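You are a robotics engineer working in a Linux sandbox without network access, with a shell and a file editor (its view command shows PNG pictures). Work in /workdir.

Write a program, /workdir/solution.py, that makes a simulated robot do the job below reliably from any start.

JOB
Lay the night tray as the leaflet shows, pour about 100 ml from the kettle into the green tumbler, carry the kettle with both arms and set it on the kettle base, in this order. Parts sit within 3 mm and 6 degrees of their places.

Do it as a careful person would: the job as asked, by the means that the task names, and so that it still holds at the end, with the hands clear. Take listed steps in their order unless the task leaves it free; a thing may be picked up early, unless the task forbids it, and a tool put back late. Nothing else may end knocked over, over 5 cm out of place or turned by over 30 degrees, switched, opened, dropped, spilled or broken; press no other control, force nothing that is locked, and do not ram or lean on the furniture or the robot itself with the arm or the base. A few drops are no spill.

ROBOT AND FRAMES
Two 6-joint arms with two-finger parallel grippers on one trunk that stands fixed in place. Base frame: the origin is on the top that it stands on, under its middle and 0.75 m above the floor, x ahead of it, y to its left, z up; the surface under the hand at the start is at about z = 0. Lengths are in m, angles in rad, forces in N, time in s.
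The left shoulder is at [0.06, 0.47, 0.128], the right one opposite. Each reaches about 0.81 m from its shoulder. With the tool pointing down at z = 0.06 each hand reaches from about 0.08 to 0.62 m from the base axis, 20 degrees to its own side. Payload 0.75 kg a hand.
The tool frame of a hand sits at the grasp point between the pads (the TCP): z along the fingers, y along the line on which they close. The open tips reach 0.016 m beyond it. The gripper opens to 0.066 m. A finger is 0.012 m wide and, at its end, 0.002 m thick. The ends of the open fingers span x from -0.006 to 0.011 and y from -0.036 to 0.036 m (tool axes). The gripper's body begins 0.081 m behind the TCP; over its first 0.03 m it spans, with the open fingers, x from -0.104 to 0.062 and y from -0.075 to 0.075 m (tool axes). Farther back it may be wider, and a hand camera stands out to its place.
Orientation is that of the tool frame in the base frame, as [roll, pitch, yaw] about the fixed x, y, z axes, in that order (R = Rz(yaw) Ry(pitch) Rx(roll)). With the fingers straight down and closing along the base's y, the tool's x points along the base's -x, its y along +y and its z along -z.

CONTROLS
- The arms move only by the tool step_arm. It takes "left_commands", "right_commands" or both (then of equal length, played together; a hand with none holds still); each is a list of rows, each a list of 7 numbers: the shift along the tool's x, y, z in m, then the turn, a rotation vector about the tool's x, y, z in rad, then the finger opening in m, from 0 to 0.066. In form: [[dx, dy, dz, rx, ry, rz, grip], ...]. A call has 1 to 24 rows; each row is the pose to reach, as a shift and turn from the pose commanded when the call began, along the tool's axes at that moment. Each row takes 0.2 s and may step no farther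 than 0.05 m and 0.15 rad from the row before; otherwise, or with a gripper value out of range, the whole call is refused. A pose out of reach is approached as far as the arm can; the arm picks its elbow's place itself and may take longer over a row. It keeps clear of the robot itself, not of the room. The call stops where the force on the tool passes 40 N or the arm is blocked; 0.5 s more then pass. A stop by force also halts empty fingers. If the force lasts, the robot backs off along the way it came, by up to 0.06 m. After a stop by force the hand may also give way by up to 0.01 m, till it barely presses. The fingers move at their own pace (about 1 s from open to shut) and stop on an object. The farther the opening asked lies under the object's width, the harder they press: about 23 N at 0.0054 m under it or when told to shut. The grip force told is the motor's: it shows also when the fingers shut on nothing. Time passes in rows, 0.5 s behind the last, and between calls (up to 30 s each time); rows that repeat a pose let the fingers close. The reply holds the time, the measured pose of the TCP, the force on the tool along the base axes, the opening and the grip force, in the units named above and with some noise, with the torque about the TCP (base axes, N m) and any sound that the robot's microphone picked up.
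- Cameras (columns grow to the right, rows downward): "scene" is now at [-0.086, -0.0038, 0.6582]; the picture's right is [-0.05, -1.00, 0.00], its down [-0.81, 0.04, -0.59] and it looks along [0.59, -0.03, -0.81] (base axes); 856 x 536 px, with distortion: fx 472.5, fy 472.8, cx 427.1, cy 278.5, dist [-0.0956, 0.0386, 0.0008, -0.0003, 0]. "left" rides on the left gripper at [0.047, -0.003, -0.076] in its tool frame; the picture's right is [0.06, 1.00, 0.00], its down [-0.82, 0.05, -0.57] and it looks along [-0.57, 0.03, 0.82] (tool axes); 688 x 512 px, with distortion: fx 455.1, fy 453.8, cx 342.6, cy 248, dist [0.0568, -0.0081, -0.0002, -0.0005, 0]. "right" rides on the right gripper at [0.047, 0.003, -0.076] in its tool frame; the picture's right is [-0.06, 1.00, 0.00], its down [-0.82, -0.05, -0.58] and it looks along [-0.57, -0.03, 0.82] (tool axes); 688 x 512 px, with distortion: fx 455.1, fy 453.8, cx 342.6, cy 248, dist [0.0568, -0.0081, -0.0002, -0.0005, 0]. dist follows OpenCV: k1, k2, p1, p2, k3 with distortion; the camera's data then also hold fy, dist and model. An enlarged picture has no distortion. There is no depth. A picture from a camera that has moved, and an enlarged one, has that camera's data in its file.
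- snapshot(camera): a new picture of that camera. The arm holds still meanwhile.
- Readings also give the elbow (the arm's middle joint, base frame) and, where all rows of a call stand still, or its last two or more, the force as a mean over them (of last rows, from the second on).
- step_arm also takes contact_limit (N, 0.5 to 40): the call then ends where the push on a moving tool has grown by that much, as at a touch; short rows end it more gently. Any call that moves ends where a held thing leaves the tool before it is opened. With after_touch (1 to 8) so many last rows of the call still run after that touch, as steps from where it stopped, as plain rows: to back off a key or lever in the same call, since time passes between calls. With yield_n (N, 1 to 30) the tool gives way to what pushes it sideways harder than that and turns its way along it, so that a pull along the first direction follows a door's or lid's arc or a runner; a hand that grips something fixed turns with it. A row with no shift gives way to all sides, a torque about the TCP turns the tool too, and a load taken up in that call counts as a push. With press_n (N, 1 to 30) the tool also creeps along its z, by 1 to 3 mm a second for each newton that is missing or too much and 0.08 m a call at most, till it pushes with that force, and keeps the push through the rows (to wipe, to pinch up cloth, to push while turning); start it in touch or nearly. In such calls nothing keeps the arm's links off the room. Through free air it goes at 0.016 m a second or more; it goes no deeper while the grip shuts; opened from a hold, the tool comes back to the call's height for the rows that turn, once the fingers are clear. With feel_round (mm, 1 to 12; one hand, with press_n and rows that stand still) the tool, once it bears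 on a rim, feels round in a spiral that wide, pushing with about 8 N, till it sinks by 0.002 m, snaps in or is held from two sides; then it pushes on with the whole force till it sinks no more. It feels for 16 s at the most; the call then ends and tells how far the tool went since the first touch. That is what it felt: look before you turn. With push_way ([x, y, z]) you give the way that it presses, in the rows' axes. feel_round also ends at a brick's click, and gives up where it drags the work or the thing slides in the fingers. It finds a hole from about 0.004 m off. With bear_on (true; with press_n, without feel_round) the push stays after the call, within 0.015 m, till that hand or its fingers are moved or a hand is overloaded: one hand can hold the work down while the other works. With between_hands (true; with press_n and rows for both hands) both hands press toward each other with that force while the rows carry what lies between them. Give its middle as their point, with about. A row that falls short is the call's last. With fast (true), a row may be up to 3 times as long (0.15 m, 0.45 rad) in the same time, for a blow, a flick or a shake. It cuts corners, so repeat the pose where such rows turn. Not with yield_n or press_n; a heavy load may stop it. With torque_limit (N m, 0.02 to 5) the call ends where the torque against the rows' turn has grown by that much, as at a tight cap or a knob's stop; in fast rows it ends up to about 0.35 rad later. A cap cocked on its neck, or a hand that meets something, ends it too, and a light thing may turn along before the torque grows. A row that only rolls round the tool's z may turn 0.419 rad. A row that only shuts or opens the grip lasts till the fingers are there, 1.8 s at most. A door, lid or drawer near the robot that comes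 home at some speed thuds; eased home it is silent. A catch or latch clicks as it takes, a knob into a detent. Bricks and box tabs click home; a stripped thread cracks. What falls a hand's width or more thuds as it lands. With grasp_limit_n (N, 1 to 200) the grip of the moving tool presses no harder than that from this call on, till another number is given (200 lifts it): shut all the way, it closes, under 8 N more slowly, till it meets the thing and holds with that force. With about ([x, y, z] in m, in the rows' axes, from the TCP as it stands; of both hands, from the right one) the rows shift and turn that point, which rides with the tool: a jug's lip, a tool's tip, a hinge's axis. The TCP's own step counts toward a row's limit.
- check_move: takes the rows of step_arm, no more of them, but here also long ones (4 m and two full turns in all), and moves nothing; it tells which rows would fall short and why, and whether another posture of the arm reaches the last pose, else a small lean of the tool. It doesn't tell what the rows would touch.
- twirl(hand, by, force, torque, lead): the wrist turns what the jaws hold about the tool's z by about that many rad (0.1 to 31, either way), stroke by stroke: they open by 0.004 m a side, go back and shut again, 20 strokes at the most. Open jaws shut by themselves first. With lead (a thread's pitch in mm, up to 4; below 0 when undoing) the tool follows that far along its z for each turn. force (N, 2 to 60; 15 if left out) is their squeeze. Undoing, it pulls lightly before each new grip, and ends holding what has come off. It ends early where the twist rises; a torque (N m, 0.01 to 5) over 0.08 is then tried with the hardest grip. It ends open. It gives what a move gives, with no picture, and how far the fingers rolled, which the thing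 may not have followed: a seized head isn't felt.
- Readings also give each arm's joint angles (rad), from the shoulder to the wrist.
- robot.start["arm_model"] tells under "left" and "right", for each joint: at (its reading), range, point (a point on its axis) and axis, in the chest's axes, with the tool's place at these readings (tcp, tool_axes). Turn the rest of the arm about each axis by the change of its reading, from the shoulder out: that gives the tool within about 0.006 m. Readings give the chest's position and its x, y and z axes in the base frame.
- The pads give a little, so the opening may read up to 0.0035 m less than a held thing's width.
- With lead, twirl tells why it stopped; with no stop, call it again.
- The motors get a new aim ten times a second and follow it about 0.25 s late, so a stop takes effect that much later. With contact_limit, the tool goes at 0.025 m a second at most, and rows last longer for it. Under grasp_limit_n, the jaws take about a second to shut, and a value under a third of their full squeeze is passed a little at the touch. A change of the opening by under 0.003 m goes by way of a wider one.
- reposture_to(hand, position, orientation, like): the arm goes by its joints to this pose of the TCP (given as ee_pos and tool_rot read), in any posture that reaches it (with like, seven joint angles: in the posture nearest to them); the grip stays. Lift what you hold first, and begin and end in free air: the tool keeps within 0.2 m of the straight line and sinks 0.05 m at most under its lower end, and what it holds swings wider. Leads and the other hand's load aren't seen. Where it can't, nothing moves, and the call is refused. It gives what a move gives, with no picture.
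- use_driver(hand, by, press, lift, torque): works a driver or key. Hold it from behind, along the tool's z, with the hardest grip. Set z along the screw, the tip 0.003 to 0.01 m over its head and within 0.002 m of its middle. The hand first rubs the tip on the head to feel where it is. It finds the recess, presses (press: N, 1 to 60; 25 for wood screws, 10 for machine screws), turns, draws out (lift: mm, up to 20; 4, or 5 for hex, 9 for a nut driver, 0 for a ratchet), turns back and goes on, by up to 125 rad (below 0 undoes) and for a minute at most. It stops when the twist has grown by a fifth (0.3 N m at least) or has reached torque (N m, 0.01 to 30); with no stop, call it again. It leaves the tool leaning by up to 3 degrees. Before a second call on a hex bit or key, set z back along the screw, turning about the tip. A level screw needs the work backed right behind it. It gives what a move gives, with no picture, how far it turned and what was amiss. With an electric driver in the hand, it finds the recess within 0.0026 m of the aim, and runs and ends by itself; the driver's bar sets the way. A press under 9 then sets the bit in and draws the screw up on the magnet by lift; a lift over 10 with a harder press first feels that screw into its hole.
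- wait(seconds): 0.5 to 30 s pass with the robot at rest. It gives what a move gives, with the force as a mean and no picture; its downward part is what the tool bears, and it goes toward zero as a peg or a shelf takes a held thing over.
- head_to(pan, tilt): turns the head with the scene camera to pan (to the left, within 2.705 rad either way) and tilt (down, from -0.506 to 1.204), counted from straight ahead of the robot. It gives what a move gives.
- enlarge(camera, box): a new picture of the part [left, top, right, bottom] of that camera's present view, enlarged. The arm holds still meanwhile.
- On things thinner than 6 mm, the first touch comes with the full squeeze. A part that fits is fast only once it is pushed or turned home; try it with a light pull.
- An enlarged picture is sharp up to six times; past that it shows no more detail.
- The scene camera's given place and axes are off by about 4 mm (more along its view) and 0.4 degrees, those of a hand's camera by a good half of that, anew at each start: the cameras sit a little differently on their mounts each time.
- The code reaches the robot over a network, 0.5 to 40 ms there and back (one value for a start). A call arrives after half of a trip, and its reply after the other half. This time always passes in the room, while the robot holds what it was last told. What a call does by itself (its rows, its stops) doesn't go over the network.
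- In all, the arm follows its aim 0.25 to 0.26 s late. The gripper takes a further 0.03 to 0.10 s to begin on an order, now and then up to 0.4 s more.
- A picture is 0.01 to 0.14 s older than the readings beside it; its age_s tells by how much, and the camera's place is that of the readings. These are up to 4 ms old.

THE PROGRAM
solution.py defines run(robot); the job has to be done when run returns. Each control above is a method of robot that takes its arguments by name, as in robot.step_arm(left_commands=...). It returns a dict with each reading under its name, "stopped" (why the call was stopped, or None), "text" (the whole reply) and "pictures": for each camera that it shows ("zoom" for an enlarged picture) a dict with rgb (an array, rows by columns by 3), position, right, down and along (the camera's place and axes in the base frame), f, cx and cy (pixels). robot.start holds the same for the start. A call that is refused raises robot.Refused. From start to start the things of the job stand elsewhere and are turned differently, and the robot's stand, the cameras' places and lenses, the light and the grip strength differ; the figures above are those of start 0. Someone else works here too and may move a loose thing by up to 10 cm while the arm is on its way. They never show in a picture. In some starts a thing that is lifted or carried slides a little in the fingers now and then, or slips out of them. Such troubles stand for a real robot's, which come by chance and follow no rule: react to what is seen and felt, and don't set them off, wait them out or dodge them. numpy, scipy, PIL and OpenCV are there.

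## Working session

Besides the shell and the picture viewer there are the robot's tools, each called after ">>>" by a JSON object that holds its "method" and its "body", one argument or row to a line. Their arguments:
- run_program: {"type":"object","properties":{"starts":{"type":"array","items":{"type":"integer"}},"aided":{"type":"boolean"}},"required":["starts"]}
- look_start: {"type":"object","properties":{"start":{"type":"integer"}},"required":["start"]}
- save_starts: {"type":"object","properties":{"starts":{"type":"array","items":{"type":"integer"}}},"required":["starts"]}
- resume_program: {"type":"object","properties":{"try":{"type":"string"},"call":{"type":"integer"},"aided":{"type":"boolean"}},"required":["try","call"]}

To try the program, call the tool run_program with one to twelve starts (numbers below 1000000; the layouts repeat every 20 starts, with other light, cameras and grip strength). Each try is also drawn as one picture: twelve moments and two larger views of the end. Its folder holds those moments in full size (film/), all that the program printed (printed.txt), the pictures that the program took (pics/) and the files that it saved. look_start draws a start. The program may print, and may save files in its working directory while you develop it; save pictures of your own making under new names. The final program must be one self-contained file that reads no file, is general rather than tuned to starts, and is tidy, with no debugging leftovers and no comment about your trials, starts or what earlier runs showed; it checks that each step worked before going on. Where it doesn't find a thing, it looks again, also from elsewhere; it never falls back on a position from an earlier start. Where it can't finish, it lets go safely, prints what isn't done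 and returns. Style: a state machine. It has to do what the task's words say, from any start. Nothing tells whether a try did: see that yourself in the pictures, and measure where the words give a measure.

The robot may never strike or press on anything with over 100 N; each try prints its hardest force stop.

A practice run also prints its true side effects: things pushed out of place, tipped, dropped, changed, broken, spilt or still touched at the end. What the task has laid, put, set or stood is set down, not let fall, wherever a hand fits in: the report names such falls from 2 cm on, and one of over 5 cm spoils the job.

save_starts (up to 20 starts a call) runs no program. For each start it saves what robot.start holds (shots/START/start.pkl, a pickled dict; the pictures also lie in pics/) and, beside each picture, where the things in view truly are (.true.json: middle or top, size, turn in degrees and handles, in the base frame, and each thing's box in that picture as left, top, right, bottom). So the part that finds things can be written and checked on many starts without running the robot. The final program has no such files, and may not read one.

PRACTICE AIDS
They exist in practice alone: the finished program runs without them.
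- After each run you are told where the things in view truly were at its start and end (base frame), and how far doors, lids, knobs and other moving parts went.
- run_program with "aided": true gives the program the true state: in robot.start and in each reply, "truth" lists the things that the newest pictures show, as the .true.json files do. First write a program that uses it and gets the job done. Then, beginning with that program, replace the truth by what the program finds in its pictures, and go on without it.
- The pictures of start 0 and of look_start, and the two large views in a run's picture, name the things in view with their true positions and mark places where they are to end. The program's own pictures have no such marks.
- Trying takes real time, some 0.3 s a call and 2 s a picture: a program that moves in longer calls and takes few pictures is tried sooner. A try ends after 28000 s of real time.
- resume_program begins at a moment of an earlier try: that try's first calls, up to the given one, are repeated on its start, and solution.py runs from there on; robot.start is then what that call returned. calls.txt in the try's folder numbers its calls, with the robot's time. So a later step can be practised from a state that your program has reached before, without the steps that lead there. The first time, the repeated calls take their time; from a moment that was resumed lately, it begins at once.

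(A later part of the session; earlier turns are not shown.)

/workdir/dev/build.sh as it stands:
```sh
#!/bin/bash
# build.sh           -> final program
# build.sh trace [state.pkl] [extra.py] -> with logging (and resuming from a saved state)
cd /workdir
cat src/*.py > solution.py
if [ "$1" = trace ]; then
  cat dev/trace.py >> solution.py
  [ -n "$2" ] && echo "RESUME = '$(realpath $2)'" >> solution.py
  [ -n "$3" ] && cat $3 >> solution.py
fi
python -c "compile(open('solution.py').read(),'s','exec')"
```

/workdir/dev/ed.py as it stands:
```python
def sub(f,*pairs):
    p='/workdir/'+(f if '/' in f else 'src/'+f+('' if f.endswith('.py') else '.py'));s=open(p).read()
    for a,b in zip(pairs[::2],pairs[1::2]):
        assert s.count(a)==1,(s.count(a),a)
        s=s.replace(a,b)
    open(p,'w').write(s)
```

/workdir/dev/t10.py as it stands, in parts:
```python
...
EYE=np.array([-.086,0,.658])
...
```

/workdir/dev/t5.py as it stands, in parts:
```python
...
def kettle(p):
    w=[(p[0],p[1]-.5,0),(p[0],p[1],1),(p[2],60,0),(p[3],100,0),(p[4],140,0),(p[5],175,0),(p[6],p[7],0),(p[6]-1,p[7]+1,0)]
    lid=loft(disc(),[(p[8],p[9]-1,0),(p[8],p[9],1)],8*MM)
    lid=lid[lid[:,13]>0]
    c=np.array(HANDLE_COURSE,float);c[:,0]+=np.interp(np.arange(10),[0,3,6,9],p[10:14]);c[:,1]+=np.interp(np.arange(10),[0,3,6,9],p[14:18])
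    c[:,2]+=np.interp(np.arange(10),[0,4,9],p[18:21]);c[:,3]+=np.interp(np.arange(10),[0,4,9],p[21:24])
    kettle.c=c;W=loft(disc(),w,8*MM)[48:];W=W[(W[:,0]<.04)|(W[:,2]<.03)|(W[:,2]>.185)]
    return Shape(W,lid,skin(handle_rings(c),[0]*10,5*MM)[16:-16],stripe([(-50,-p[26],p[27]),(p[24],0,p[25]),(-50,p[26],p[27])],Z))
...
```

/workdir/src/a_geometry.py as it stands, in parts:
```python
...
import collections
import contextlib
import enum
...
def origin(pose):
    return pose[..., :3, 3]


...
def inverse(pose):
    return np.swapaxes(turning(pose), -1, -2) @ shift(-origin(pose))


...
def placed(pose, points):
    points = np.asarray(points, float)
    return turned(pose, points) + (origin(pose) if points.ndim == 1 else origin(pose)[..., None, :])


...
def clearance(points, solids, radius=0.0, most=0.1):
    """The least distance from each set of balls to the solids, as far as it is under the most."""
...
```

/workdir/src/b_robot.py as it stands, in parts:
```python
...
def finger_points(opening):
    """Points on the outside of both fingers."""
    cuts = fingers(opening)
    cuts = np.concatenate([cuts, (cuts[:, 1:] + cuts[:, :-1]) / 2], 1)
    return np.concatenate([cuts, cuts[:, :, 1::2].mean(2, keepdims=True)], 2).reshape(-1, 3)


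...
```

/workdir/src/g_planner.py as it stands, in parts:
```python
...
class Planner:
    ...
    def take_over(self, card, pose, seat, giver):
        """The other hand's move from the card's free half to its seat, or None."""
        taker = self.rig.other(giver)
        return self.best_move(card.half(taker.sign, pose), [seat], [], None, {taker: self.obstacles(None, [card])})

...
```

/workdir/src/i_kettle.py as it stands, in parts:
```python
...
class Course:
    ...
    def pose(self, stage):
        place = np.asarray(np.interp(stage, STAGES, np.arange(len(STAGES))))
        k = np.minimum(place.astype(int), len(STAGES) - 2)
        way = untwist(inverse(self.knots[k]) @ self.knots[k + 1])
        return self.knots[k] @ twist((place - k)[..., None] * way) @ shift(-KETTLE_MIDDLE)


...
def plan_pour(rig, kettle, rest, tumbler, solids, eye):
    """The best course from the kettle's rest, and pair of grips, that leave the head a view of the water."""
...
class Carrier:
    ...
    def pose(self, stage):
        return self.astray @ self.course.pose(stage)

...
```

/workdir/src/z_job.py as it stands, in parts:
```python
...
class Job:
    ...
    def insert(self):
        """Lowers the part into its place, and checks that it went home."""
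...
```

```bash
cd /workdir && sed -n 1,340p src/z_job.py
```

```text
# ---------------------------------------------------------------------------------- the job

class State(enum.Enum):
    """Each state is carried out by the method of Job that has its name."""
    BEGIN = enum.auto()
    LOOK = enum.auto()
    CALIBRATE = enum.auto()
    CHOOSE = enum.auto()
    REACH = enum.auto()
    GRASP = enum.auto()
    LIFT = enum.auto()
    CARRY = enum.auto()
    HAND_OVER = enum.auto()
    ALIGN = enum.auto()
    INSERT = enum.auto()
    SLOT = enum.auto()
    NUDGE = enum.auto()
    RELEASE = enum.auto()
    REACH_KETTLE = enum.auto()
    GRASP_KETTLE = enum.auto()
    BRING_KETTLE = enum.auto()
    TILT = enum.auto()
    FILL = enum.auto()
    MEASURE = enum.auto()
    RETURN_KETTLE = enum.auto()
    SET_DOWN = enum.auto()
    LET_GO = enum.auto()
    RECOVER = enum.auto()
    FREE_HAND = enum.auto()
    GIVE_UP = enum.auto()
    DONE = enum.auto()


MOST_VISITS = 12
SEATED_FIT, KETTLE_FIT = 0.34, 0.2
RISING_RATE, STOPPING_TIME = 0.0012, 1.2
CARD_LEEWAY = 0.0018


class Job:
    """The state machine: every state checks its own result and names the state that follows."""

    def __init__(self, robot):
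        self.rig = Rig(robot)
        self.things = make_things()
        self.leaflet, self.board, self.tray, self.kettle, *self.parts = self.things
        self.holder, self.card, self.tumbler = self.parts[0], self.parts[1], self.parts[4]
        self.eyes, self.planner = Eyes(self.rig, self.things), Planner(self.rig, self.things)
        self.view = self.part = self.move = self.hold = None
        self.laid, self.on_tray = [], []
        self.carrier = self.gauge = self.rest = self.kettle_at_first = None
        self.is_carrying, self.level, self.dry_stage = False, NO_WATER, READY
        self.state = State.BEGIN

    def run(self):
        visits = collections.Counter()
        while self.state is not State.DONE:
            visits[self.state, len(self.laid)] += 1
            if visits[self.state, len(self.laid)] > MOST_VISITS:
                self.state = State.GIVE_UP
            try:
                self.state = getattr(self, self.state.name.lower())()
            except (Trouble, self.rig.robot.Refused) as trouble:
                print(f"{self.state.name.lower()}: {trouble}")
                self.state = State.DONE if self.state is State.GIVE_UP else State.RECOVER

    # ------------------------------------------------------------------ shared steps

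    def travel(self, arm, goal):
        if np.abs(goal - arm.aim).max() > 0.01:
            for q in self.planner.route(arm, goal, self.part if self.hold is not None and arm is self.move.arm else None):
                self.rig.swing({arm: q})
        if arm.has_stopped and self.hold is None and not self.is_carrying:
            with contextlib.suppress(self.rig.robot.Refused):
                self.rig.reposture(arm, goal)
        self.follow_hand()

    def withdraw(self, arm, away):
        """Slides the hand away; at the edge of its reach, also toward its shoulder."""
        inward = unit((origin(arm.shoulder) - origin(arm.tool())) * [1, 1, 0])
        tools = shift(away + np.outer(mm(0, 10, 20, 40), inward)) @ arm.tool(arm.aim)
        self.rig.slide(arm, tools[(arm.solve(tools)[1] > -0.05).argmax()], 0.008)
        self.follow_hand()

    def park(self):
        for arm in self.rig.arms:
            self.travel(arm, parked(arm))

    def follow_hand(self):
        if self.hold is not None:
            self.part.pose = self.move.arm.tool() @ inverse(self.hold)

    def seat(self, part):
        return self.tray.pose @ part.place

    def seek(self, thing):
        """Finds a thing from the head, or else from the hands; gives the view that it was measured in."""
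        found = self.eyes.find(thing, self.view) or self.eyes.find(thing, self.eyes.overview())
        for arm, (side, pitch) in itertools.product(self.rig.arms, ((0.15, 0), (0.15, 30), (0.38, 10))):
            if not found and self.hold is None:
                self.travel(arm, hand_down(arm, 0.27, side, 0.34, pitch))
                found = self.eyes.find(thing, self.eyes.overview(arm))
                self.park()
        if not found:
            raise Trouble(f"the {thing.name} is nowhere to be seen")
        return found.views[0]

    def seek_tray(self):
        before = self.tray.pose
        try:
            view = self.seek(self.tray)
        finally:
            self.tray.pose = before if self.tray.pose is None else self.tray.pose
        for part in self.laid:
            part.pose = self.seat(part)
        return view

    def check_seats(self, view):
        """Strikes off the laid parts that do not sit right; gives those that the view has shown."""
        shown = []
        for part in list(self.laid):
            found = self.eyes.match_seated(part, self.seat(part), view)
            is_hidden = found.seen < 4 * part.shape.size or part is self.holder and self.card in self.laid
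            if is_hidden or found.quality > SEATED_FIT:
                shown.append(part)
            if part is self.card and found.quality > SEATED_FIT:
                part.pose = found.pose
            if part not in shown or abs(placed(inverse(self.seat(part)), origin(part.pose))[0]) > CARD_LEEWAY:
                self.laid.remove(part)
        return shown

    def two_views(self, radius):
        """Pictures of the held part from its hand and from the head."""
        from_hand = self.eyes.look(self.move.arm)
        self.follow_hand()
        from_head = self.eyes.zoom(self.view, self.part.middle(), radius)
        from_head.slack = 0.002
        return [from_hand, from_head]

    def check_hold(self, views):
        """Measures how the part lies in the hand; says whether it was seen there."""
        arm = self.move.arm
        if not self.feels_part(arm):
            raise Trouble(f"the {self.part.name} is not in the hand")
        found = self.eyes.match_held(self.part, arm, views)
        if found.quality > GOOD_FIT:
            self.part.pose, self.hold = found.pose, inverse(found.pose) @ arm.tool()
        return found.quality > GOOD_FIT

    def feels_part(self, arm):
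        width = self.part.width(self.move.grasp)
        return max(width - 0.007, 0.0003) < arm.width < width + 0.004

    # ------------------------------------------------------------------ looking round

    def begin(self):
        for arm in self.rig.arms:
            self.rig.reposture(arm, parked(arm))
        self.rig.take(self.rig.robot.head_to(pan=0.0, tilt=0.95))
        self.view = self.eyes.overview()
        self.seek(self.tray)
        self.eyes.level_head(self.tray, self.view)
        return State.LOOK

    def look(self):
        """Makes sure of where everything is, and of which parts sit in their places."""
        self.park()
        self.view = self.eyes.overview()
        self.on_tray = self.check_seats(self.seek_tray())
        for thing in self.things:
            if thing is self.card and thing.pose is None:
                thing.pose = standing(self.board.pose) @ RACK
            if thing not in [self.tray, *self.on_tray] and not self.eyes.confirm(thing, self.view):
                self.seek(thing)
        return State.CHOOSE if all(arm.is_calibrated for arm in self.rig.arms) else State.CALIBRATE

    def calibrate(self):
        """Learns where an arm truly is from pictures of the tray."""
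        arm = next(arm for arm in self.rig.arms if not arm.is_calibrated)
        middle, sightings, miss = self.tray.middle(), [], 1.0
        for q in viewpoints(arm, self.planner, middle):
            self.travel(arm, q)
            self.rig.wait(0.5)
            view = self.eyes.look(arm)
            found = self.eyes.match_from_afar(self.tray, view)
            if found.quality > GOOD_FIT + 0.1:
                sightings.append((arm.q, self.tray.pose @ inverse(found.pose) @ view.pose, found.information))
                miss = fit_errors(arm, sightings, middle)
        arm.is_calibrated = len(sightings) > 3 and miss < 0.003
        if not arm.is_calibrated:
            arm.errors = np.zeros(18)
        return State.LOOK

    # ------------------------------------------------------------------ laying the tray

    def choose(self):
        """Plans the move of the next part, or of one that is in its way."""
        waiting = [part for part in self.parts if part not in self.laid]
        if not waiting:
            return State.DONE if self.kettle_is_home() and self.is_poured() else State.REACH_KETTLE
        part = waiting[0]
        if part not in self.on_tray:
            self.seek(part)
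        self.part, self.move = self.planner.next_move(part, self.seat(part), waiting[1:])
        if not self.move:
            raise Trouble(f"no way to take the {part.name}")
        self.part.pose = self.move.start
        return State.REACH

    def reach(self):
        """Brings the open hand before the part, and measures the part from there."""
        arm, part = self.move.arm, self.part
        hover = part.pose @ self.move.grasp @ self.move.roll @ shift(-BACK_OFF * Z)
        arm.grip = part.opening(self.move.grasp)
        self.travel(arm, arm.solve(hover)[0])
        for _ in range(3):
            found = self.eyes.match_before_hand(part, self.eyes.look(arm), self.view)
            if found.quality < GOOD_FIT:
                return State.LOOK
            part.pose = found.pose
            if not is_near(found.pose, self.move.start, 0.018, 12 * DEG):
                return State.LOOK
            hover = part.pose @ self.move.grasp @ self.move.roll @ shift(-BACK_OFF * Z)
            if is_near(arm.tool(), hover, 0.006, 4 * DEG):
                break
            self.rig.slide(arm, hover)
        self.rig.settle(arm, hover @ shift(0.012 * Z), -0.012 * hover[:3, 2], 0.002)
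        return State.GRASP

    def grasp(self):
        """Puts the fingers round the part, makes sure that it still is there, and closes them."""
        arm, part = self.move.arm, self.part
        tool = part.pose @ self.move.grasp @ self.move.roll
        self.rig.settle(arm, tool, -0.01 * tool[:3, 2], 0.0015)
        found = self.eyes.match_resting(part, part.pose, self.eyes.look(arm), 0.002)
        if found.quality < 0.8 * GOOD_FIT:
            raise Trouble(f"the {part.name} is no longer between the fingers")
        self.rig.set_grip([arm], 0.0)
        if not self.feels_part(arm):
            raise Trouble(f"the fingers missed the {part.name}")
        self.hold = self.move.grasp @ shift(origin(inverse(found.pose @ self.move.grasp) @ arm.tool()) * [1, 0, 1])
        return State.NUDGE if part is self.card and part in self.on_tray else State.LIFT

    def lift(self):
        self.withdraw(self.move.arm, LIFT * Z)
        self.check_hold(self.two_views(self.part.shape.size + 0.03))
        return State.CARRY

    def carry(self):
        """Takes the part to above where it goes, as it now lies in the hand."""
        arm, part = self.move.arm, self.part
        next_up = part is next(other for other in self.parts if other not in self.laid)
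        move = self.planner.move(part, self.seat(part) if next_up else None, (arm, self.hold))
        if not move:
            raise Trouble(f"no way to set the {part.name} down")
        self.move = move
        self.travel(arm, arm.solve(shift((LIFT + 0.005) * Z) @ move.goal @ self.hold)[0])
        return State.ALIGN if move.is_final or part.can_stand else State.HAND_OVER

    def hand_over(self):
        """Lets the other hand take the card by its free half."""
        giver, card = self.move.arm, self.part
        self.rig.slide(giver, self.move.goal @ self.hold)
        self.check_hold(self.two_views(card.shape.size + 0.03))
        taking = self.planner.take_over(card, card.pose, self.seat(card), giver)
        if not taking:
            raise Trouble("the other hand cannot take the card")
        taker, tool = taking.arm, card.pose @ taking.grasp
        taker.grip = card.opening(taking.grasp)
        self.travel(taker, taker.solve(tool @ shift(-BACK_OFF * Z))[0])
        self.rig.settle(taker, tool @ shift(-0.04 * Z), -0.012 * tool[:3, 2], 0.002)
        self.rig.settle(taker, tool, -0.01 * tool[:3, 2], 0.0015)
        self.rig.set_grip([taker], 0.0)
        is_taken, leaving = self.feels_part(taker), taker
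        if is_taken:
            self.move, self.hold, leaving = taking, inverse(card.pose) @ taker.tool(), giver
        self.rig.set_grip([leaving], card.opening(taking.grasp))
        self.withdraw(leaving, -BACK_OFF * leaving.tool()[:3, 2])
        self.travel(leaving, parked(leaving))
        return State.LIFT if is_taken else State.CARRY

    def way_down(self, goal):
        """Tool poses that lead from above a part's goal down to it, by the way that the arm reaches best."""
        if not self.move.is_final or self.part is self.card:
            return shift(np.outer(mm(24 if self.move.is_final else 12, -3), Z)) @ goal @ self.hold
        ways = self.part.ways_in(goal) @ self.hold
        rooms = self.move.arm.solve(shift(0.012 * Z) @ ways[:, 0])[1]
        return ways[np.minimum(rooms, 0.15).argmax()]

    def measure_goal(self, views):
        """Where the part has to go, as this hand's camera sees it; None if the tray has been moved."""
        if not self.move.is_final:
            return self.move.goal
        found = self.eyes.match(self.tray, self.tray.pose, views, ([0.004, 0.004, 0.0015], [0.004, 0.004, 0.03]),
                                (0.006, 0.003, 0.002, 0.001))
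        if found.quality < GOOD_FIT:
            return None
        found.anchor_views()
        return found.pose @ inverse(self.tray.pose) @ self.move.goal

    def align(self):
        """Measures part and tray in the same pictures, until the part hangs right over its place."""
        arm = self.move.arm
        self.goal = self.move.goal
        for attempt in range(4):
            hover = self.way_down(self.goal)[0]
            self.rig.slide(arm, shift(0.012 * Z) @ hover)
            views = self.two_views(0.1)
            self.goal = self.measure_goal(views)
            if self.goal is None:
                self.withdraw(arm, 0.01 * Z)
                self.travel(arm, parked(arm))
                self.view = self.eyes.overview()
                self.seek_tray()
                return State.CARRY
            self.check_hold(views)
            if is_near(self.way_down(self.goal)[0], hover, 0.004, 3 * DEG):
                break
        return State.SLOT if self.part is self.card else State.INSERT

    def insert(self):
        """Lowers the part into its place, and checks that it went home."""
        arm = self.move.arm
        hover, *way = self.way_down(self.goal)
        self.rig.settle(arm, hover, 0.01 * Z)
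        for tool in way:
            self.rig.slide(arm, tool, 0.003)
        height = origin(self.goal @ self.hold)[2] + 0.0035
        if origin(arm.tool())[2] > height and self.move.is_final:
            self.rig.play({arm: arm.solve(self.part.wiggle(self.goal) @ self.hold)[0]})
        is_home = origin(arm.tool())[2] < height
        views = self.two_views(0.1)
        goal = self.measure_goal(views)
        if self.check_hold(views) and goal is not None:
            is_home = self.part.pose[2, 3] < goal[2, 3] + 0.0065 if is_home else is_near(self.part.pose, goal)
        if is_home:
            return State.RELEASE
        self.withdraw(arm, 0.025 * Z)
        return State.ALIGN
```

```bash
cd /workdir && sed -n 341,630p src/z_job.py; cat dev/trace.py
```

```text
    def slot(self):
        """Lowers the card to the floor of its slot, and checks that it has not stopped on top of the holder."""
        arm = self.move.arm
        hover, home = self.way_down(self.goal)
        self.rig.settle(arm, hover, 0.01 * Z)
        self.rig.settle(arm, home, 0.012 * Z, 0.001)
        if arm.tool()[2, 3] < home[2, 3] + 0.013:
            return State.RELEASE
        self.withdraw(arm, 0.03 * Z)
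        return State.ALIGN

    def nudge(self):
        """Moves the card along its slot by as much as the head saw it to be off."""
        arm, along = self.move.arm, self.move.goal[:3, 0]
        tool = shift(along * dot(along, origin(self.move.goal) - origin(self.move.start))) @ arm.tool()
        self.rig.slide(arm, shift(0.008 * Z) @ tool, 0.003)
        self.rig.settle(arm, tool, 0.008 * Z, 0.0007)
        return State.RELEASE

    def release(self):
        arm, part = self.move.arm, self.part
        self.rig.set_grip([arm], part.opening(self.move.grasp))
        self.hold = None
        if self.move.is_final:
            self.laid.append(part)
        self.withdraw(arm, -BACK_OFF * arm.tool()[:3, 2])
        return State.LOOK

    # ------------------------------------------------------------------ the kettle

    def is_poured(self):
        return millilitres(self.level) > LEAST_ML

    def kettle_is_home(self):
        """Whether the kettle stands where it stood on its base, however it is turned."""
        view = self.seek(self.kettle)
        found = self.eyes.match(self.kettle, standing(self.kettle.pose), [view], self.kettle.looseness,
                                (0.006, 0.003, 0.002, 0.001), retries=8)
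        self.kettle_at_first = origin(found.pose) if self.kettle_at_first is None else self.kettle_at_first
        return found.quality > GOOD_FIT and norm(origin(found.pose) - self.kettle_at_first) < 0.0045

    def match_kettle(self, *guesses):
        """The kettle's best fit in pictures from both hands and from the head."""
        views = [self.eyes.look(arm) for arm in self.rig.arms]
        middles = placed(np.array(guesses), self.kettle.shape.middle)
        radius = self.kettle.shape.size + 0.02 + 0.5 * norm(middles - middles.mean(0)).max()
        views.append(self.eyes.zoom(self.view, middles.mean(0), radius))
        for view in views:
            view.slack = 0.002
        if len(guesses) > 1:
            guesses = search(views[-1], self.kettle.shape, guesses, 0.012)[:10]
        return max((self.eyes.match(self.kettle, guess, views, (0.006, 0.05), (0.01, 0.006, 0.004, 0.003, 0.002))
                    for guess in guesses), key=lambda found: found.quality)

    def check_carry(self):
        """Measures how the kettle hangs in the hands; gives how far its foot or spout was off."""
        carrier = self.carrier
        self.kettle.pose = carrier.felt()
        found = self.match_kettle(self.kettle.pose)
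        if found.quality > KETTLE_FIT:
            self.kettle.pose = found.pose
            carrier.correct(found.pose)
        point = SPOUT if carrier.stage > LIFTED else mm(0, 0, 15)
        return norm((placed(self.kettle.pose, point) - placed(carrier.pose(carrier.stage), point))[:2])

    def reach_kettle(self):
        """Plans the pour, and puts the fingers of the free hands round the handle."""
        kettle = self.kettle
        if not self.carrier:
            self.carrier = Carrier(self.rig, *plan_pour(
                self.rig, kettle, kettle.pose if self.rest is None else self.rest, self.tumbler,
                self.planner.obstacles(None, [kettle]), origin(self.view.pose)))
        carrier = self.carrier
        free = [(self.rig.arms.index(arm), arm) for arm in carrier.free_arms()]
        carrier.meet(kettle.pose)
        for k, arm in free:
            arm.grip = OPEN
            self.travel(arm, arm.solve(carrier.tools(carrier.stage)[k] @ shift(-0.045 * Z))[0])
        found = self.match_kettle(kettle.pose)
        if found.quality < KETTLE_FIT or not is_near(found.pose, kettle.pose, 0.015, 8 * DEG):
            raise Trouble("the kettle is no longer where it was")
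        kettle.pose = found.pose
        for k, arm in free:
            carrier.meet(found.pose_in(k))
            tool = carrier.tools(carrier.stage)[k]
            self.rig.settle(arm, tool @ shift(-0.033 * Z), -0.012 * tool[:3, 2], 0.003)
            self.rig.settle(arm, tool, -0.01 * tool[:3, 2], 0.0025)
        return State.GRASP_KETTLE

    def grasp_kettle(self):
        """Closes the hands, and lifts the kettle onto its course."""
        carrier = self.carrier
        self.rig.set_grip(self.rig.arms, 0.0)
        found = self.match_kettle(self.kettle.pose)
        if carrier.free_arms() or found.quality < KETTLE_FIT:
            raise Trouble("a hand has missed the kettle's handle")
        if self.rest is None:
            self.rest = found.pose
            carrier.course = Course(self.rest, placed(self.tumbler.pose, RIM), carrier.course.turn,
                                    self.planner.obstacles(None, [self.kettle]))
        self.is_carrying = True
        carrier.take_up(found.pose)
        self.check_carry()
        if self.kettle.pose[2, 3] < self.rest[2, 3] + 0.012:
            raise Trouble("the kettle has not come off its base")
        return State.MEASURE if self.gauge else State.RETURN_KETTLE if self.is_poured() else State.BRING_KETTLE

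    def sees_tumbler(self):
        found = self.eyes.confirm(self.tumbler, self.eyes.zoom(self.view, self.tumbler.middle(), 0.09))
        if found:
            self.tumbler.pose = found.pose
        return bool(found)

    def bring_kettle(self):
        """Carries the kettle until its spout is over the tumbler."""
        if not self.sees_tumbler():
            return State.RETURN_KETTLE
        self.carrier.travel(READY)
        for _ in range(3):
            if self.check_carry() < 0.006:
                return State.TILT if self.sees_tumbler() else State.RETURN_KETTLE
            self.carrier.move(READY)
        return State.RETURN_KETTLE

    def tilt_to(self, stage):
        if stage > LAST_POUR:
            raise Trouble("the kettle cannot be tilted farther")
        self.carrier.travel(stage)
        self.kettle.pose = self.carrier.felt()

    def tilt(self):
        """Tilts step by step until water runs, and keeps the last picture from before that."""
        self.gauge = Gauge(self.eyes, self.view, self.tumbler, self.kettle, self.level)
        self.gauge.before, self.dry_stage = self.gauge.blueness(), self.carrier.stage
        while True:
            self.tilt_to(self.carrier.stage + np.interp(self.carrier.stage, [44, 66], [4, 1.7]))
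            first = self.gauge.blueness()
            self.rig.wait(1.2)
            second = self.gauge.blueness()
            if self.gauge.shows_flow(first, second) or self.gauge.level(second) > max(0.025, self.level + 0.006):
                return State.FILL
            self.gauge.before, self.dry_stage = second, self.carrier.stage

    def fill(self):
        """Keeps a thin stream running until the level is right."""
        clock, level = self.rig.reply["clock"], self.gauge.level(self.gauge.blueness())
        rate = 0.001
        while millilitres(level + rate * STOPPING_TIME) < WANTED_ML:
            if rate < RISING_RATE:
                self.tilt_to(self.carrier.stage + 0.6)
            self.rig.wait(0.8)
            (clock, level), (earlier, lower) = (self.rig.reply["clock"], self.gauge.level(self.gauge.blueness())), (clock, level)
            rate = np.clip((level - lower) / (clock - earlier), 0, 0.008)
            if self.carrier.stage > self.dry_stage + 6 and level < self.level + 0.005:
                break
        return State.MEASURE

    def measure(self):
        """Tilts back to where the kettle cast the same shadows as before the water ran, and reads the level."""
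        highest = self.carrier.stage
        self.carrier.move(self.dry_stage)
        self.tilt_to(self.dry_stage)
        self.rig.wait(2)
        self.level = self.gauge.level(self.gauge.blueness())
        print(f"{millilitres(self.level):.0f} ml are in the tumbler")
        if self.is_poured():
            return State.RETURN_KETTLE
        self.tilt_to(max(self.dry_stage, highest - 4))
        return State.TILT

    def return_kettle(self):
        """Rights the kettle and carries it back; on the way it looks how far it has slid in the hands."""
        self.gauge = None
        self.carrier.travel(min(self.carrier.stage, READY / 2))
        self.check_carry()
        self.carrier.travel(LIFTED)
        return State.SET_DOWN

    def lower_kettle(self):
        for stage, share, gain in ((-6, 1, 0.5), (-8.5, 1, 0.3), (-10.5, 0.7, 0), (-12, 0.3, 0), (-12.5, 0, 0)):
            self.carrier.move(stage, share, gain)

    def set_down(self):
        """Centres the kettle over its base and lowers it until the base bears it."""
        carrier = self.carrier
        for _ in range(5):
            carrier.move(-3)
            if self.check_carry() < 0.0015:
                break
        self.lower_kettle()
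        self.check_carry()
        if self.kettle.pose[2, 3] < self.rest[2, 3] + 0.005:
            return State.LET_GO
        carrier.travel(LIFTED)
        return State.SET_DOWN

    def let_go(self):
        self.is_carrying = False
        for arm in self.rig.arms:
            arm.load = np.zeros(3)
        self.rig.set_grip(self.rig.arms, OPEN)
        for arm in self.rig.arms:
            self.withdraw(arm, -0.045 * arm.tool()[:3, 2])
        self.carrier = self.gauge = None
        return State.LOOK

    # ------------------------------------------------------------------ when something went wrong

    def recover(self):
        """Gets the hand into free air; goes on with what it still holds, or looks anew."""
        if self.view is None or self.tray.pose is None:
            return State.BEGIN
        if self.is_carrying:
            self.rig.wait(0.5)
            self.carrier.find_stage()
            if self.carrier.free_arms():
                return State.FREE_HAND
            return State.MEASURE if self.gauge and self.carrier.stage > self.dry_stage else State.RETURN_KETTLE
        if self.carrier:
            return State.LET_GO
        if self.move:
            arm = self.move.arm
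            self.rig.wait(0.5)
            if self.hold is not None and self.feels_part(arm):
                self.check_hold(self.two_views(self.part.shape.size + 0.03))
            else:
                self.hold = None
                self.rig.set_grip([arm], self.part.opening(self.move.grasp))
            if origin(arm.tool())[2] < 0.16:
                self.withdraw(arm, LIFT * Z if self.hold is not None else -BACK_OFF * arm.tool()[:3, 2])
            if self.hold is not None and arm.has_stopped:
                with contextlib.suppress(self.rig.robot.Refused):
                    self.rig.reposture(arm, arm.aim)
            self.part.distrust(self.move.grasp)
        self.follow_hand()
        return State.LOOK if self.hold is None else State.CARRY

    def free_hand(self):
        """Takes a hand that has lost the kettle away from it, and finds how the kettle now hangs in the other."""
        free = self.carrier.free_arms()
        if len(free) > 1:
            return State.LET_GO
        for arm in free:
            arm.load = np.zeros(3)
            self.withdraw(arm, -0.045 * arm.tool()[:3, 2])
        self.rig.set_grip(free, OPEN)
        found = self.match_kettle(*self.carrier.swings())
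        if found.quality < KETTLE_FIT:
            raise Trouble("the kettle is not to be made out")
        self.kettle.pose = found.pose
        return State.REACH_KETTLE

    def give_up(self):
        """Says what is not done, sets down what is held and takes the hands away."""
        steps = [f"laying the {part.name}" for part in self.parts if part not in self.laid]
        steps += [] if self.is_poured() else ["pouring 100 ml"]
        print("Not done:", ", ".join(steps + ["carrying the kettle and setting it on its base"]))
        if self.is_carrying:
            with contextlib.suppress(Trouble):
                free = self.carrier.free_arms()
                if not free:
                    self.carrier.travel(-3)
                    self.lower_kettle()
                elif len(free) == 1:
                    arm = self.rig.other(*free)
                    self.rig.slide(arm, shift(-arm.tool()[2, 3] * Z) @ arm.tool(), 0.004, contact_limit=15)
        if self.carrier:
            self.let_go()
        if self.hold is not None:
            arm = self.move.arm
            self.move = self.move._replace(is_final=False)
            move = self.planner.move(self.part, None, (arm, self.hold))
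            if move and self.part.can_stand:
                self.travel(arm, arm.solve(shift(LIFT * Z) @ move.goal @ self.hold)[0])
            with contextlib.suppress(Trouble):
                height = placed(self.part.pose, self.part.points)[:, 2].min()
                self.rig.slide(arm, shift(-height * Z) @ arm.tool(), 0.004, contact_limit=10)
            self.release()
        self.park()
        return State.DONE


def run(robot):
    Job(robot).run()


# ======== development wrapper (not part of the final program)
import pickle, time, traceback, os, io, sys
np.set_printoptions(precision=1, suppress=True, linewidth=200)
RESUME = None
class Proxy:
    def __init__(s, robot): s.robot, s.n, s.start, s.Refused, s.clock, s.truth, s.calls = robot, 0, robot.start, robot.Refused, 0, None, []
    def __getattr__(s, name):
        def call(**kw):
            s.n += 1
            try: r = getattr(s.robot, name)(**kw)
            except s.robot.Refused as e:
                note(f'   REFUSED {name} {e}'); raise
            s.clock = r.get('clock', s.clock); s.truth = r.get('truth', s.truth)
            s.calls.append((s.n, name, kw, {k: v for k, v in r.items() if k != 'pictures'},
                            {a.side: dict(aim=a.aim.copy(), trim=a.trim.copy(), way=a.way.copy(), load=a.load.copy(), told=a.told.copy()) for a in TR['job'].rig.arms} if 'job' in TR else None))
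            if r.get('stopped'): note(f"   STOP {r['stopped']}")
            if r.get('sound') or 'thud' in r.get('text', ''): note('   SOUND ' + str(r.get('sound') or r['text'][-200:]))
            return r
        return call
TR = {}
def note(*a):
    with open('trace.txt', 'a') as f: print(f"{TR['px'].n:4d}", *a, file=f)
class Pk(pickle.Pickler):
    def persistent_id(s, o):
        if isinstance(o, Proxy): return ('robot',)
        if isinstance(o, type) and globals().get(o.__name__) is o and o.__module__ == Job.__module__: return ('class', o.__name__)
        if isinstance(o, Shape): return ('class', next(k for k, v in globals().items() if v is o))
        if isinstance(o, View):
            return ('view', o.file, {k: v for k, v in o.__dict__.items() if k not in ('rgb', 'blurs', 'hidden', 'robot')}, np.packbits(o.hidden), np.packbits(o.robot))
        if isinstance(o, dict) and 'pictures' in o: return ('dict', {k: v for k, v in o.items() if k != 'pictures'})
class Unpk(pickle.Unpickler):
    robot = None
    def persistent_load(s, p):
        if p[0] == 'robot': return s.robot
        if p[0] == 'class': return globals()[p[1]]
        if p[0] == 'dict': return p[1]
        v = View.__new__(View); v.__dict__.update(p[2]); v.blurs = {}
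        v.rgb = cv2.imread(p[1])[:, :, ::-1].astype(np.float32); h, w = v.rgb.shape[:2]
        v.hidden, v.robot = (np.unpackbits(m)[:h * w].reshape(h, w).copy() for m in p[3:])
        return v
def dump(o, name):
    os.makedirs('st', exist_ok=True)
    with open(f'st/{name}.pkl', 'wb') as f: Pk(f).dump(o)
def undump(path, robot=None):
    u = Unpk(open(path, 'rb')); u.robot = robot; return u.load()
def overlay(tag, thing, found, views):
    os.makedirs('ov', exist_ok=True); ims = []
    for k, view in enumerate(views):
        im = np.clip(view.rgb[:, :, ::-1] * min(2.5, 130 / view.rgb.mean()), 0, 255).astype(np.uint8).copy()
        im[view.hidden > 0] = im[view.hidden > 0] * 0.75 + np.uint8([40, 0, 40])
        for u in view.outline(thing.shape, shift(found.state[6 + 3 * k:9 + 3 * k]) @ found.pose)[1]:
            if abs(u).max() < 1e4: cv2.circle(im, (int(u[0] * 16), int(u[1] * 16)), 20, (0, 255, 0), -1, cv2.LINE_AA, 4)
        ims.append(im[:512])
    im = np.hstack(ims); cv2.putText(im, f"{TR['px'].n} {tag} {thing.name} q{found.quality:.2f}", (4, 26), 0, .9, (0, 255, 255), 2)
    cv2.imwrite(f"ov/{TR['px'].n:04d}_{tag}_{thing.name.split()[-1]}.jpg", im)
def off(a, b):
    w = untwist(inverse(a) @ b); return f'{w[:3] * 1e3}mm {w[3:] / DEG}deg'
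def install():
    look = Eyes.look
    def look2(s, arm=None, box=None):
        v = look(s, arm, box)
        os.makedirs('vw', exist_ok=True); v.file = os.path.abspath(f"vw/{TR['px'].n:04d}.png")
        cv2.imwrite(v.file, v.rgb[:, :, ::-1].astype(np.uint8), [cv2.IMWRITE_PNG_COMPRESSION, 1]); v.truth = TR['px'].truth; return v
    Eyes.look = look2
    depth = [0]
    def spy(name, get):
        f = getattr(Eyes, name)
        def g(s, thing, *a, **k):
            before = thing.pose; top = not depth[0]
            if top and name != 'confirm': dump((s, thing, a, k), f"f{TR['px'].n:04d}_{name}_{thing.name.split()[-1]}")
            depth[0] += 1
            try: m = f(s, thing, *a, **k)
            finally: depth[0] -= 1
            if name == 'match': TR['q'] = m.quality
            if top and name == 'confirm':
                if not m and before is not None: note(f'   not confirmed: {thing.name} q{TR["q"]:.2f}')
            elif top:
                note(f"   {name} {thing.name} q{m.quality:.2f} w{m.worth:.2f} seen{m.seen * 1e3:.0f}", off(before, m.pose) if before is not None else (placed(m.pose, thing.shape.middle) * 1e3, f'lean{lean(m.pose) / DEG:.0f}'))
                overlay(name[6:] or name, thing, m, m.views)
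            return m
        setattr(Eyes, name, g)
    for name in ('match', 'match_near', 'measure', 'match_from_afar', 'match_before_hand', 'match_held', 'confirm', 'match_seated', 'match_resting'):
        if name == 'match_near':
            def quiet(s, *a, f=Eyes.match_near, **k):
                depth[0] += 1
                try: return f(s, *a, **k)
                finally: depth[0] -= 1
            Eyes.match_near = quiet
        else: spy(name, None)
    settle = Rig.settle
    def settle2(s, arm, tool, *a, **k):
        n = TR['px'].n; r = settle(s, arm, tool, *a, **k); note(f"   settle {TR['px'].n - n} calls", (origin(arm.tool()) - origin(tool)) * 1e3, untwist(arm.tool() @ inverse(tool))[3:] / DEG); return r
    Rig.settle = settle2
    grip = Rig.set_grip
    def grip2(s, arms, *a, **k):
        r = grip(s, arms, *a, **k); note('   grip', a, [f"{x.width * 1e3:.1f} {s.reply[x.side + '_gripper_force']}N" for x in arms]); return r
    Rig.set_grip = grip2
    cmove = Carrier.move
    def cmove2(s, stage, *a, **k):
        n = TR['px'].n; r = cmove(s, stage, *a, **k); rep = s.rig.reply
        tr = [(o['centre'], o['yaw'], o['tilt']) for o in TR['px'].truth or [] if o['name'] == 'kettle']
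        note(f"   carry {stage:.1f} felt{lean(s.felt()) / DEG:.1f} t{rep['clock']:.1f} miss", (s.misses() * 1e3).ravel().round(0), 'off', (s.offsets * 1e3).ravel().round(0), 'w', [round(x.width * 1e3, 1) for x in s.rig.arms],
             'F', np.r_[rep['left_contact_force'], rep['right_contact_force']].round(0), tr or ''); return r
    Carrier.move = cmove2
    flow, level, blue = Gauge.shows_flow, Gauge.level, Gauge.blueness
    def flow2(a, b):
        c = np.abs(a - b)[np.isfinite(a - b)]; r = flow(a, b)
        note(f"   flow {r} seen{c.size / a.size:.2f} q25 {np.quantile(c, .25):.4f} n", [int((c > t).sum()) for t in (.04, .06, .08, .12)]); return r
    def level2(s, b):
        r = level(s, b); note(f"   level {r * 1e3:.0f} {millilitres(r):.0f}ml t{TR['px'].clock:.1f}"); return r
    def blue2(s):
        b = blue(s); os.makedirs('bl', exist_ok=True); np.save(f"bl/{TR['px'].n:04d}.npy", b.astype(np.float16)); return b
    Gauge.shows_flow, Gauge.level, Gauge.blueness = staticmethod(flow2), level2, blue2
    plan = plan_pour
    def plan2(*a):
        r = plan(*a); note(f'   pour turn{r[0].turn / DEG:.0f}', [(g[:3, 3] * 1e3, g[:3, 2] * 10, round(p, 2)) for g, p in r[1:]]); return r
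    globals()['plan_pour'] = plan2
    move = Planner.move
    def move2(s, part, *a, **k):
        m = move(s, part, *a, **k)
        note(f'   plan {part.name}', m and f"{m.arm.side} cost{m.cost:.1f} final{int(m.is_final)} lean{180 - lean(m.start @ m.grasp) / DEG:.0f}>{180 - lean(m.goal @ m.grasp) / DEG:.0f} h{m.grasp[2, 3] * 1e3:.0f} roll{untwist(m.roll)[3] / DEG:.0f} from{origin(m.start) * 1e3} to{origin(m.goal) * 1e3}"); return m
    Planner.move = move2
    for state in State:
        if state is State.DONE: continue
        def wrapped(s, f=getattr(Job, state.name.lower()), state=state):
            px = TR['px']; dump((state.name, s), f's{px.n:04d}_{state.name.lower()}')
            note(f"{state.name} {s.part.name if s.part else ''} clock{px.clock:.0f} real{time.time() - TR['t0']:.0f} cpu{time.process_time():.0f}")
            try: return f(s)
            except Trouble as e:
                note('   TROUBLE', e); raise
        setattr(Job, state.name.lower(), wrapped)
def run(robot):
    TR.update(px=Proxy(robot), t0=time.time()); install(); px = TR['px']
    try:
        if RESUME:
            name, job = undump(RESUME, px); px.n = int(os.path.basename(RESUME)[1:5]); job.state = State[name]
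            if 'patch' in globals(): patch(job)
        else: job = Job(px)
        TR['job'] = job
        job.run()
    except Exception:
        note(traceback.format_exc()); print(traceback.format_exc()[-700:])
    finally:
        pickle.dump(px.calls, open('calls.pkl', 'wb')); note(f"END clock{px.clock:.0f} real{time.time() - TR['t0']:.0f} cpu{time.process_time():.0f}")
```

```bash
cd /workdir && sed -i 's/^import contextlib$/import contextlib\nimport copy/' src/a_geometry.py && dev/build.sh && cat dev/t8.py dev/t10.py dev/lib.py dev/rl.py dev/ed.py; python -m pyflakes solution.py 2>&1 | head
```

```text
# planner on the 20 layouts, with true poses
from lib import *
from t3 import NAMES
FOUND=pickle.load(open('dev/t3.pkl','rb'))
def world(k):
    rig=Rig(Fake(k));things=make_things()
    for a in rig.arms:a.q=a.aim=parked(a)
    T=truth(k)
    for t in things:
        if k+20 in FOUND:t.pose=FOUND[k+20][t.name];continue
        K=np.array(T['kettle base']['centre'])*[1,1,0];n=NAMES[t.name]
        if t.name=='kettle':t.pose=shift(K)@spin(Z,-93*DEG)
        elif t.name=='leaflet':t.pose=shift(K+[.029,-.56,0])@spin(Z,-90*DEG)
        elif t.name=='board':t.pose=shift(K+[-.218,-.42,0])@spin(Z,-90*DEG)
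        else:t.pose=flat(T[n],T[n]['foot_top_z'][0])
    return rig,things
if __name__=='__main__':
  for k in [int(a) for a in sys.argv[1:]] or range(20):
    rig,things=world(k);P=Planner(rig,things);tray=things[2];line=str(k);t0=time.time()
    for a in rig.arms:
        try:line+=f' v{len(viewpoints(a,P,tray.middle()))}'
        except Trouble as e:line+=str(e)
    for part in things[4:]:
        line+=' |'+part.name[:4]
        wanted=part
        for step in range(6):
            part,m=P.next_move(wanted,tray.pose@wanted.place,things[things.index(wanted)+1:])
            if part is not wanted:line+=' ['+part.name[:3]+']'
            if not m:line+=' NONE';part.pose=tray.pose@part.place;break
            a=m.arm;part.pose=m.start;T0=m.start@m.grasp@m.roll;T1=m.goal@m.grasp
            try:
                n=[];a.width=OPEN
                n=[len(P.route(a,a.solve(T0@shift(-BACK_OFF*Z))[0]))]
                a.q=a.aim=a.solve(shift(LIFT*Z)@T0)[0];part.pose=shift(LIFT*Z)@part.pose;a.width=part.width(m.grasp)
                n.append(len(P.route(a,a.solve(shift(.045*Z)@T1)[0],part)));part.pose=m.goal;a.width=part.opening(m.grasp)
                a.q=a.aim=a.solve(T1@shift(-BACK_OFF*Z))[0];n.append(len(P.route(a,parked(a))))
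            except Trouble as e:n.append('X')
            part.pose=m.goal;a.q=a.aim=parked(a)
            line+=f" {a.side[0]}{m.cost:.1f}({180-lean(T0)/DEG:.0f}{'R' if m.roll[1,1]<.999 else ''},{180-lean(T1)/DEG:.0f}{'L' if lean(m.goal)>1 else ''};{''.join(map(str,n))})"
            if m.is_final:break
    print(line,round(time.time()-t0),flush=True)
# kettle planner on the 20 layouts
from t8 import *
import lib
def laid(k):
    rig,things=world(k);tray=things[2]
    for p in things[4:]:p.pose=tray.pose@p.place
    return rig,things
EYE=np.array([-.086,0,.658])
if __name__=='__main__':
  for k in [int(a) for a in sys.argv[1:]] or range(20):
    rig,things=laid(k);P=Planner(rig,things);kettle,tumbler=things[3],things[8];t0=time.time()
    solids=P.obstacles(None,[kettle])
    line=f'{k} K{origin(kettle.pose)[:2].round(2)} T{origin(tumbler.pose)[:2].round(2)} '
    try:course,*grips=plan_pour(rig,kettle,tumbler,solids,EYE)
    except Trouble as e:print(line,e,round(time.time()-t0));continue
    c=Carrier(rig,course,*grips);line+=f'turn{course.turn/DEG:.0f} '
    T=np.array([c.tools(s) for s in STAGES]);L=hand_loads(course.pose(STAGES),*origin(c.grips))
    for i,a in enumerate(rig.arms):
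        q,room=a.solve(T[:,i]);tq=a.torques(q,L[i])[:,1]
        line+=f"| {a.side[0]} z{c.grips[i,2,3]*1e3:.0f} sw{np.arcsin(c.grips[i,1,2])/DEG:.0f} pv{c.pivots[i]:.2f} dn{lean(T[0,i])/DEG-90:.0f}>{lean(T[-2,i])/DEG-90:.0f} room{room.min():.2f} tq{tq[0]:.1f},{tq[1:12].max():.1f},{tq[-2]:.1f} gap{a.gaps(q,finger_points(OPEN),solids).min()*1e3:.0f} "
    print(line,'h',((placed(course.pose(np.array([40,60,72,84.])),SPOUT)[:,2]-.115)*1e3).round(),'top',round(course.knots[:12,2,3].max()-.08,3),round(time.time()-t0),flush=True)
import glob,pickle,json,time,sys
for f in sorted(glob.glob('/workdir/src/*.py')): exec(compile(open(f).read(),f,'exec'))
np.set_printoptions(precision=4,suppress=True,linewidth=170)
class Fake:
    def __init__(s,k): s.start=pickle.load(open(f'/workdir/shots/{k}/start.pkl','rb'))
def truth(k):
    th={}
    for f in glob.glob(f'/workdir/shots/{k}/pics/*.true.json'):
        for o in json.load(open(f))['things']: th.setdefault(o['name'],o)
    return th
def flat(o,z=0): return shift([o['centre'][0],o['centre'][1],z])@spin(Z,o['yaw']*DEG)
def load(k):
    f=sorted(glob.glob(f'/workdir/runs/*_start{k}/data.pkl'))[0] if isinstance(k,int) else f'/workdir/runs/{k}/data.pkl'
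    return pickle.load(open(f,'rb'))
ZOOMED=[20,21,22,23,24,25,26,27,28,30,31,32,33,35,36,37,39]
sys.path.insert(0,'/workdir');from mont import montage
def draw(view,shape,pose,im=None,col=(0,255,0),gain=1.6,sc=1):
    if im is None:
        im=np.clip(view.rgb[:,:,::-1]*gain,0,255).astype(np.uint8).copy();im[view.hidden>0]=im[view.hidden>0]//2+np.uint8([50,0,50])
        if sc!=1:im=cv2.resize(im,None,fx=sc,fy=sc,interpolation=cv2.INTER_CUBIC)
    for u in (view.outline(shape,pose)[1]+.5)*sc-.5:
        if abs(u).max()<1e4:cv2.circle(im,(int(u[0]*16),int(u[1]*16)),20,col,-1,cv2.LINE_AA,4)
    return im
def around(view,im,P,size,out=240,text=''):
    c=view.project(np.asarray(P));r=max(8,int(size/view.grain(np.asarray(P))));c=np.clip(c,0,np.array(im.shape[1::-1])-1)
    o=cv2.resize(cv2.getRectSubPix(im,(r,r),tuple(map(float,c))),(out,out),interpolation=cv2.INTER_AREA);cv2.putText(o,text,(2,14),0,.45,(0,255,255),1);return o
# run library: load dumped fits/states of a traced run
exec(open("/workdir/dev/lib.py").read())
__name__='__main__'
exec(open('/workdir/dev/trace.py').read())
def R(run):return glob.glob(f'/workdir/runs/{run}*')[0]
def get(run,pat):
    f=sorted(glob.glob(f'{R(run)}/st/{pat}*'))[0];o=undump(f)
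    fresh={t.name:t for t in make_things()}
    for t in (o[0].things if isinstance(o[0],Eyes) else o[1].things):t.__dict__.update({k:v for k,v in fresh[t.name].__dict__.items() if k!='pose'})
    return o
def calls(run):return pickle.load(open(R(run)+'/calls.pkl','rb'))
def view_at(run,k,job):
    C={c[0]:c for c in calls(run)}
    js=[j for j in glob.glob(R(run)+'/pics/*.json') if not j.endswith('true.json') and not j.split('/')[-1].startswith('000')];js.sort(key=lambda j:int(j.split('/')[-1].split('_')[0]))
    p=json.load(open(js[[c for c in sorted(C) if C[c][1] in('snapshot','enlarge')].index(k)]));p['rgb']=cv2.imread(f'{R(run)}/vw/{k:04d}.png')[:,:,::-1];v=View(p);v.pose=v.pose@job.eyes.scene_error;return v
def last_tray_zoom(run,n):return max(c[0] for c in calls(run) if c[0]<=n and c[1]=='snapshot' and c[2]['camera']=='scene')+1
def sub(f,*pairs):
    p='/workdir/'+(f if '/' in f else 'src/'+f+('' if f.endswith('.py') else '.py'));s=open(p).read()
    for a,b in zip(pairs[::2],pairs[1::2]):
        assert s.count(a)==1,(s.count(a),a)
        s=s.replace(a,b)
    open(p,'w').write(s)
python3.13: No module named pyflakes
```

```bash
cd /workdir && python - <<'E'
import sys;sys.path.insert(0,'dev')
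from ed import sub
sub('dev/t10.py','plan_pour(rig,kettle,tumbler,solids,EYE)','plan_pour(rig,kettle,kettle.pose,tumbler,solids,EYE)')
sub('dev/t8.py',"            if m.is_final:break","""            if not m.is_final and not part.can_stand:
                t=P.take_over(part,m.goal,tray.pose@part.place,a);T2=m.goal@t.grasp
                line+=f" HO at{origin(m.goal)} give{origin(m.grasp)} z{T1[:3,2].round(2)} take {t.arm.side[0]}{t.cost:.1f} {origin(t.grasp)} z{T2[:3,2].round(2)} hands{clearance(placed(inverse(T1)@T2,np.vstack([finger_points(.019),HAND_POINTS])),HAND_SOLIDS):.3f}";part.pose=t.goal;break
            if m.is_final:break""")
E
(python dev/t8.py 11 13 17 1 8 0 2 3 4 5 > /tmp/a.txt 2>&1 &) ; python dev/t8.py 6 7 9 10 12 14 15 16 18 19 > /tmp/b.txt 2>&1; sleep 45; cat /tmp/a.txt /tmp/b.txt
```

```text
11 v6 v6 |card l2.6(15R,0;122) |card NONE |tin l1.5(30,30;121) |hone l2.9(30,30;121) |tumb r5.8(7,0L;211) l2.3(50,40;121) 13
13 v6 v6 |card r1.6(9,0;211) |card r1.7(0,0;111) |tin l0.6(0,0;131) |hone r1.2(0,0;111) |tumb r5.5(4,0L;121) r2.6(50,40;131) 10
17 v6 v6 |card r5.5(23R,20;121) |card r2.1(20,20;111) |tin l0.9(10,10;131) |hone r7.8(3,0L;111) r3.4(40,50;221) |tumb l0.4(0,0;121) 19
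1 v6 v6 |card r1.6(1,0;121) |card r1.8(10,10;121) |tin l1.6(30,30;121) |hone r1.2(10,10;111) |tumb r5.5(6,0L;121) l2.4(50,40;131) 11
8 v6 v6 |card r2.6(10,10;121) |card r1.8(9,10;121) |tin r2.8(0,0;121) l0.7(0,0;131) |hone r1.2(10,10;111) |tumb l3.4(52R,40;221) 8
0 v6 v6 |card l2.2(20,20;321) |card r2.1(20,20;121) |tin l0.6(0,0;131) |hone l5.7(31R,20;211) |tumb l0.7(10,10;121) 8
2 v6 v6 |card r2.8(12R,0;131) |card r1.6(0,0;131) |tin r1.4(15,20;121) |hone r1.1(0,0;222) |tumb l1.2(30,30;131) 5
3 v6 v6 |card r2.1(0,0;131) |card r1.6(0,0;131) |tin r1.1(10,10;121) |hone r1.2(14,0;122) |tumb l1.2(30,30;131) 5
4 v6 v6 |card r2.3(20,20;121) |card r2.1(20,20;111) |tin r3.0(10,20;121) l0.6(0,0;131) |hone l1.0(1,0;121) |tumb l0.6(10,10;121) 7
5 v6 v6 |card r1.5(0,0;111) |card r2.1(0,0;111) |tin r1.2(0,0;121) |hone r1.1(0,0;111) |tumb r0.9(20,20;141) 7
6 v6 v6 |card r2.6(10,10;221) |card r1.8(10,10;111) |tin l1.1(20,20;131) |hone r1.2(10,10;121) |tumb l0.5(0,0;121) 10
7 v6 v6 |card r2.7(10,10;111) |card r2.1(20,20;121) |tin l1.5(20,20;111) |hone r1.4(10,20;111) |tumb l0.5(3,10;131) 6
9 v6 v6 |card r2.3(20,20;121) |card r2.1(20,20;121) |tin l1.1(10,10;221) |hone l1.0(0,0;131) |tumb l0.5(10,10;131) 9
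10 v6 v6 |card r3.8(15R,10;121) |card r1.6(0,0;111) |tin r0.9(0,0;121) |hone r1.2(10,10;111) |tumb r1.2(30,30;121) 6
12 v6 v6 |card r2.0(10,10;131) |card r1.6(0,0;111) |tin r1.4(19,20;111) |hone r1.2(10,10;111) |tumb l0.5(0,0;131) 8
14 v6 v6 |card r2.7(10,10;121) |card r2.1(20,20;121) |tin l0.7(0,0;131) |hone l1.4(0,0;231) |tumb l0.7(10,10;121) 6
15 v6 v6 |card r1.5(0,0;121) |card r1.6(0,0;131) |tin r1.2(6,20;111) |hone r1.1(0,0;222) |tumb l1.1(20,20;131) 9
16 v6 v6 |card r1.5(0,0;111) |card r2.1(0,0;121) |tin r0.9(14,10;121) |hone r1.1(0,0;111) |tumb r0.6(10,10;131) 5
18 v6 v6 |card r2.2(20,20;211) |card r2.1(20,20;121) |tin l1.0(10,10;111) |hone l1.0(0,0;121) |tumb l0.9(20,20;121) 5
19 v6 v6 |card r2.1(0,0;131) |card r1.8(10,10;121) |tin r12.6(33R,30L;121) r4.8(40,50;132) l0.8(0,0;211) |hone r1.3(0,0;121) |tumb l0.8(20,20;121) 15
```

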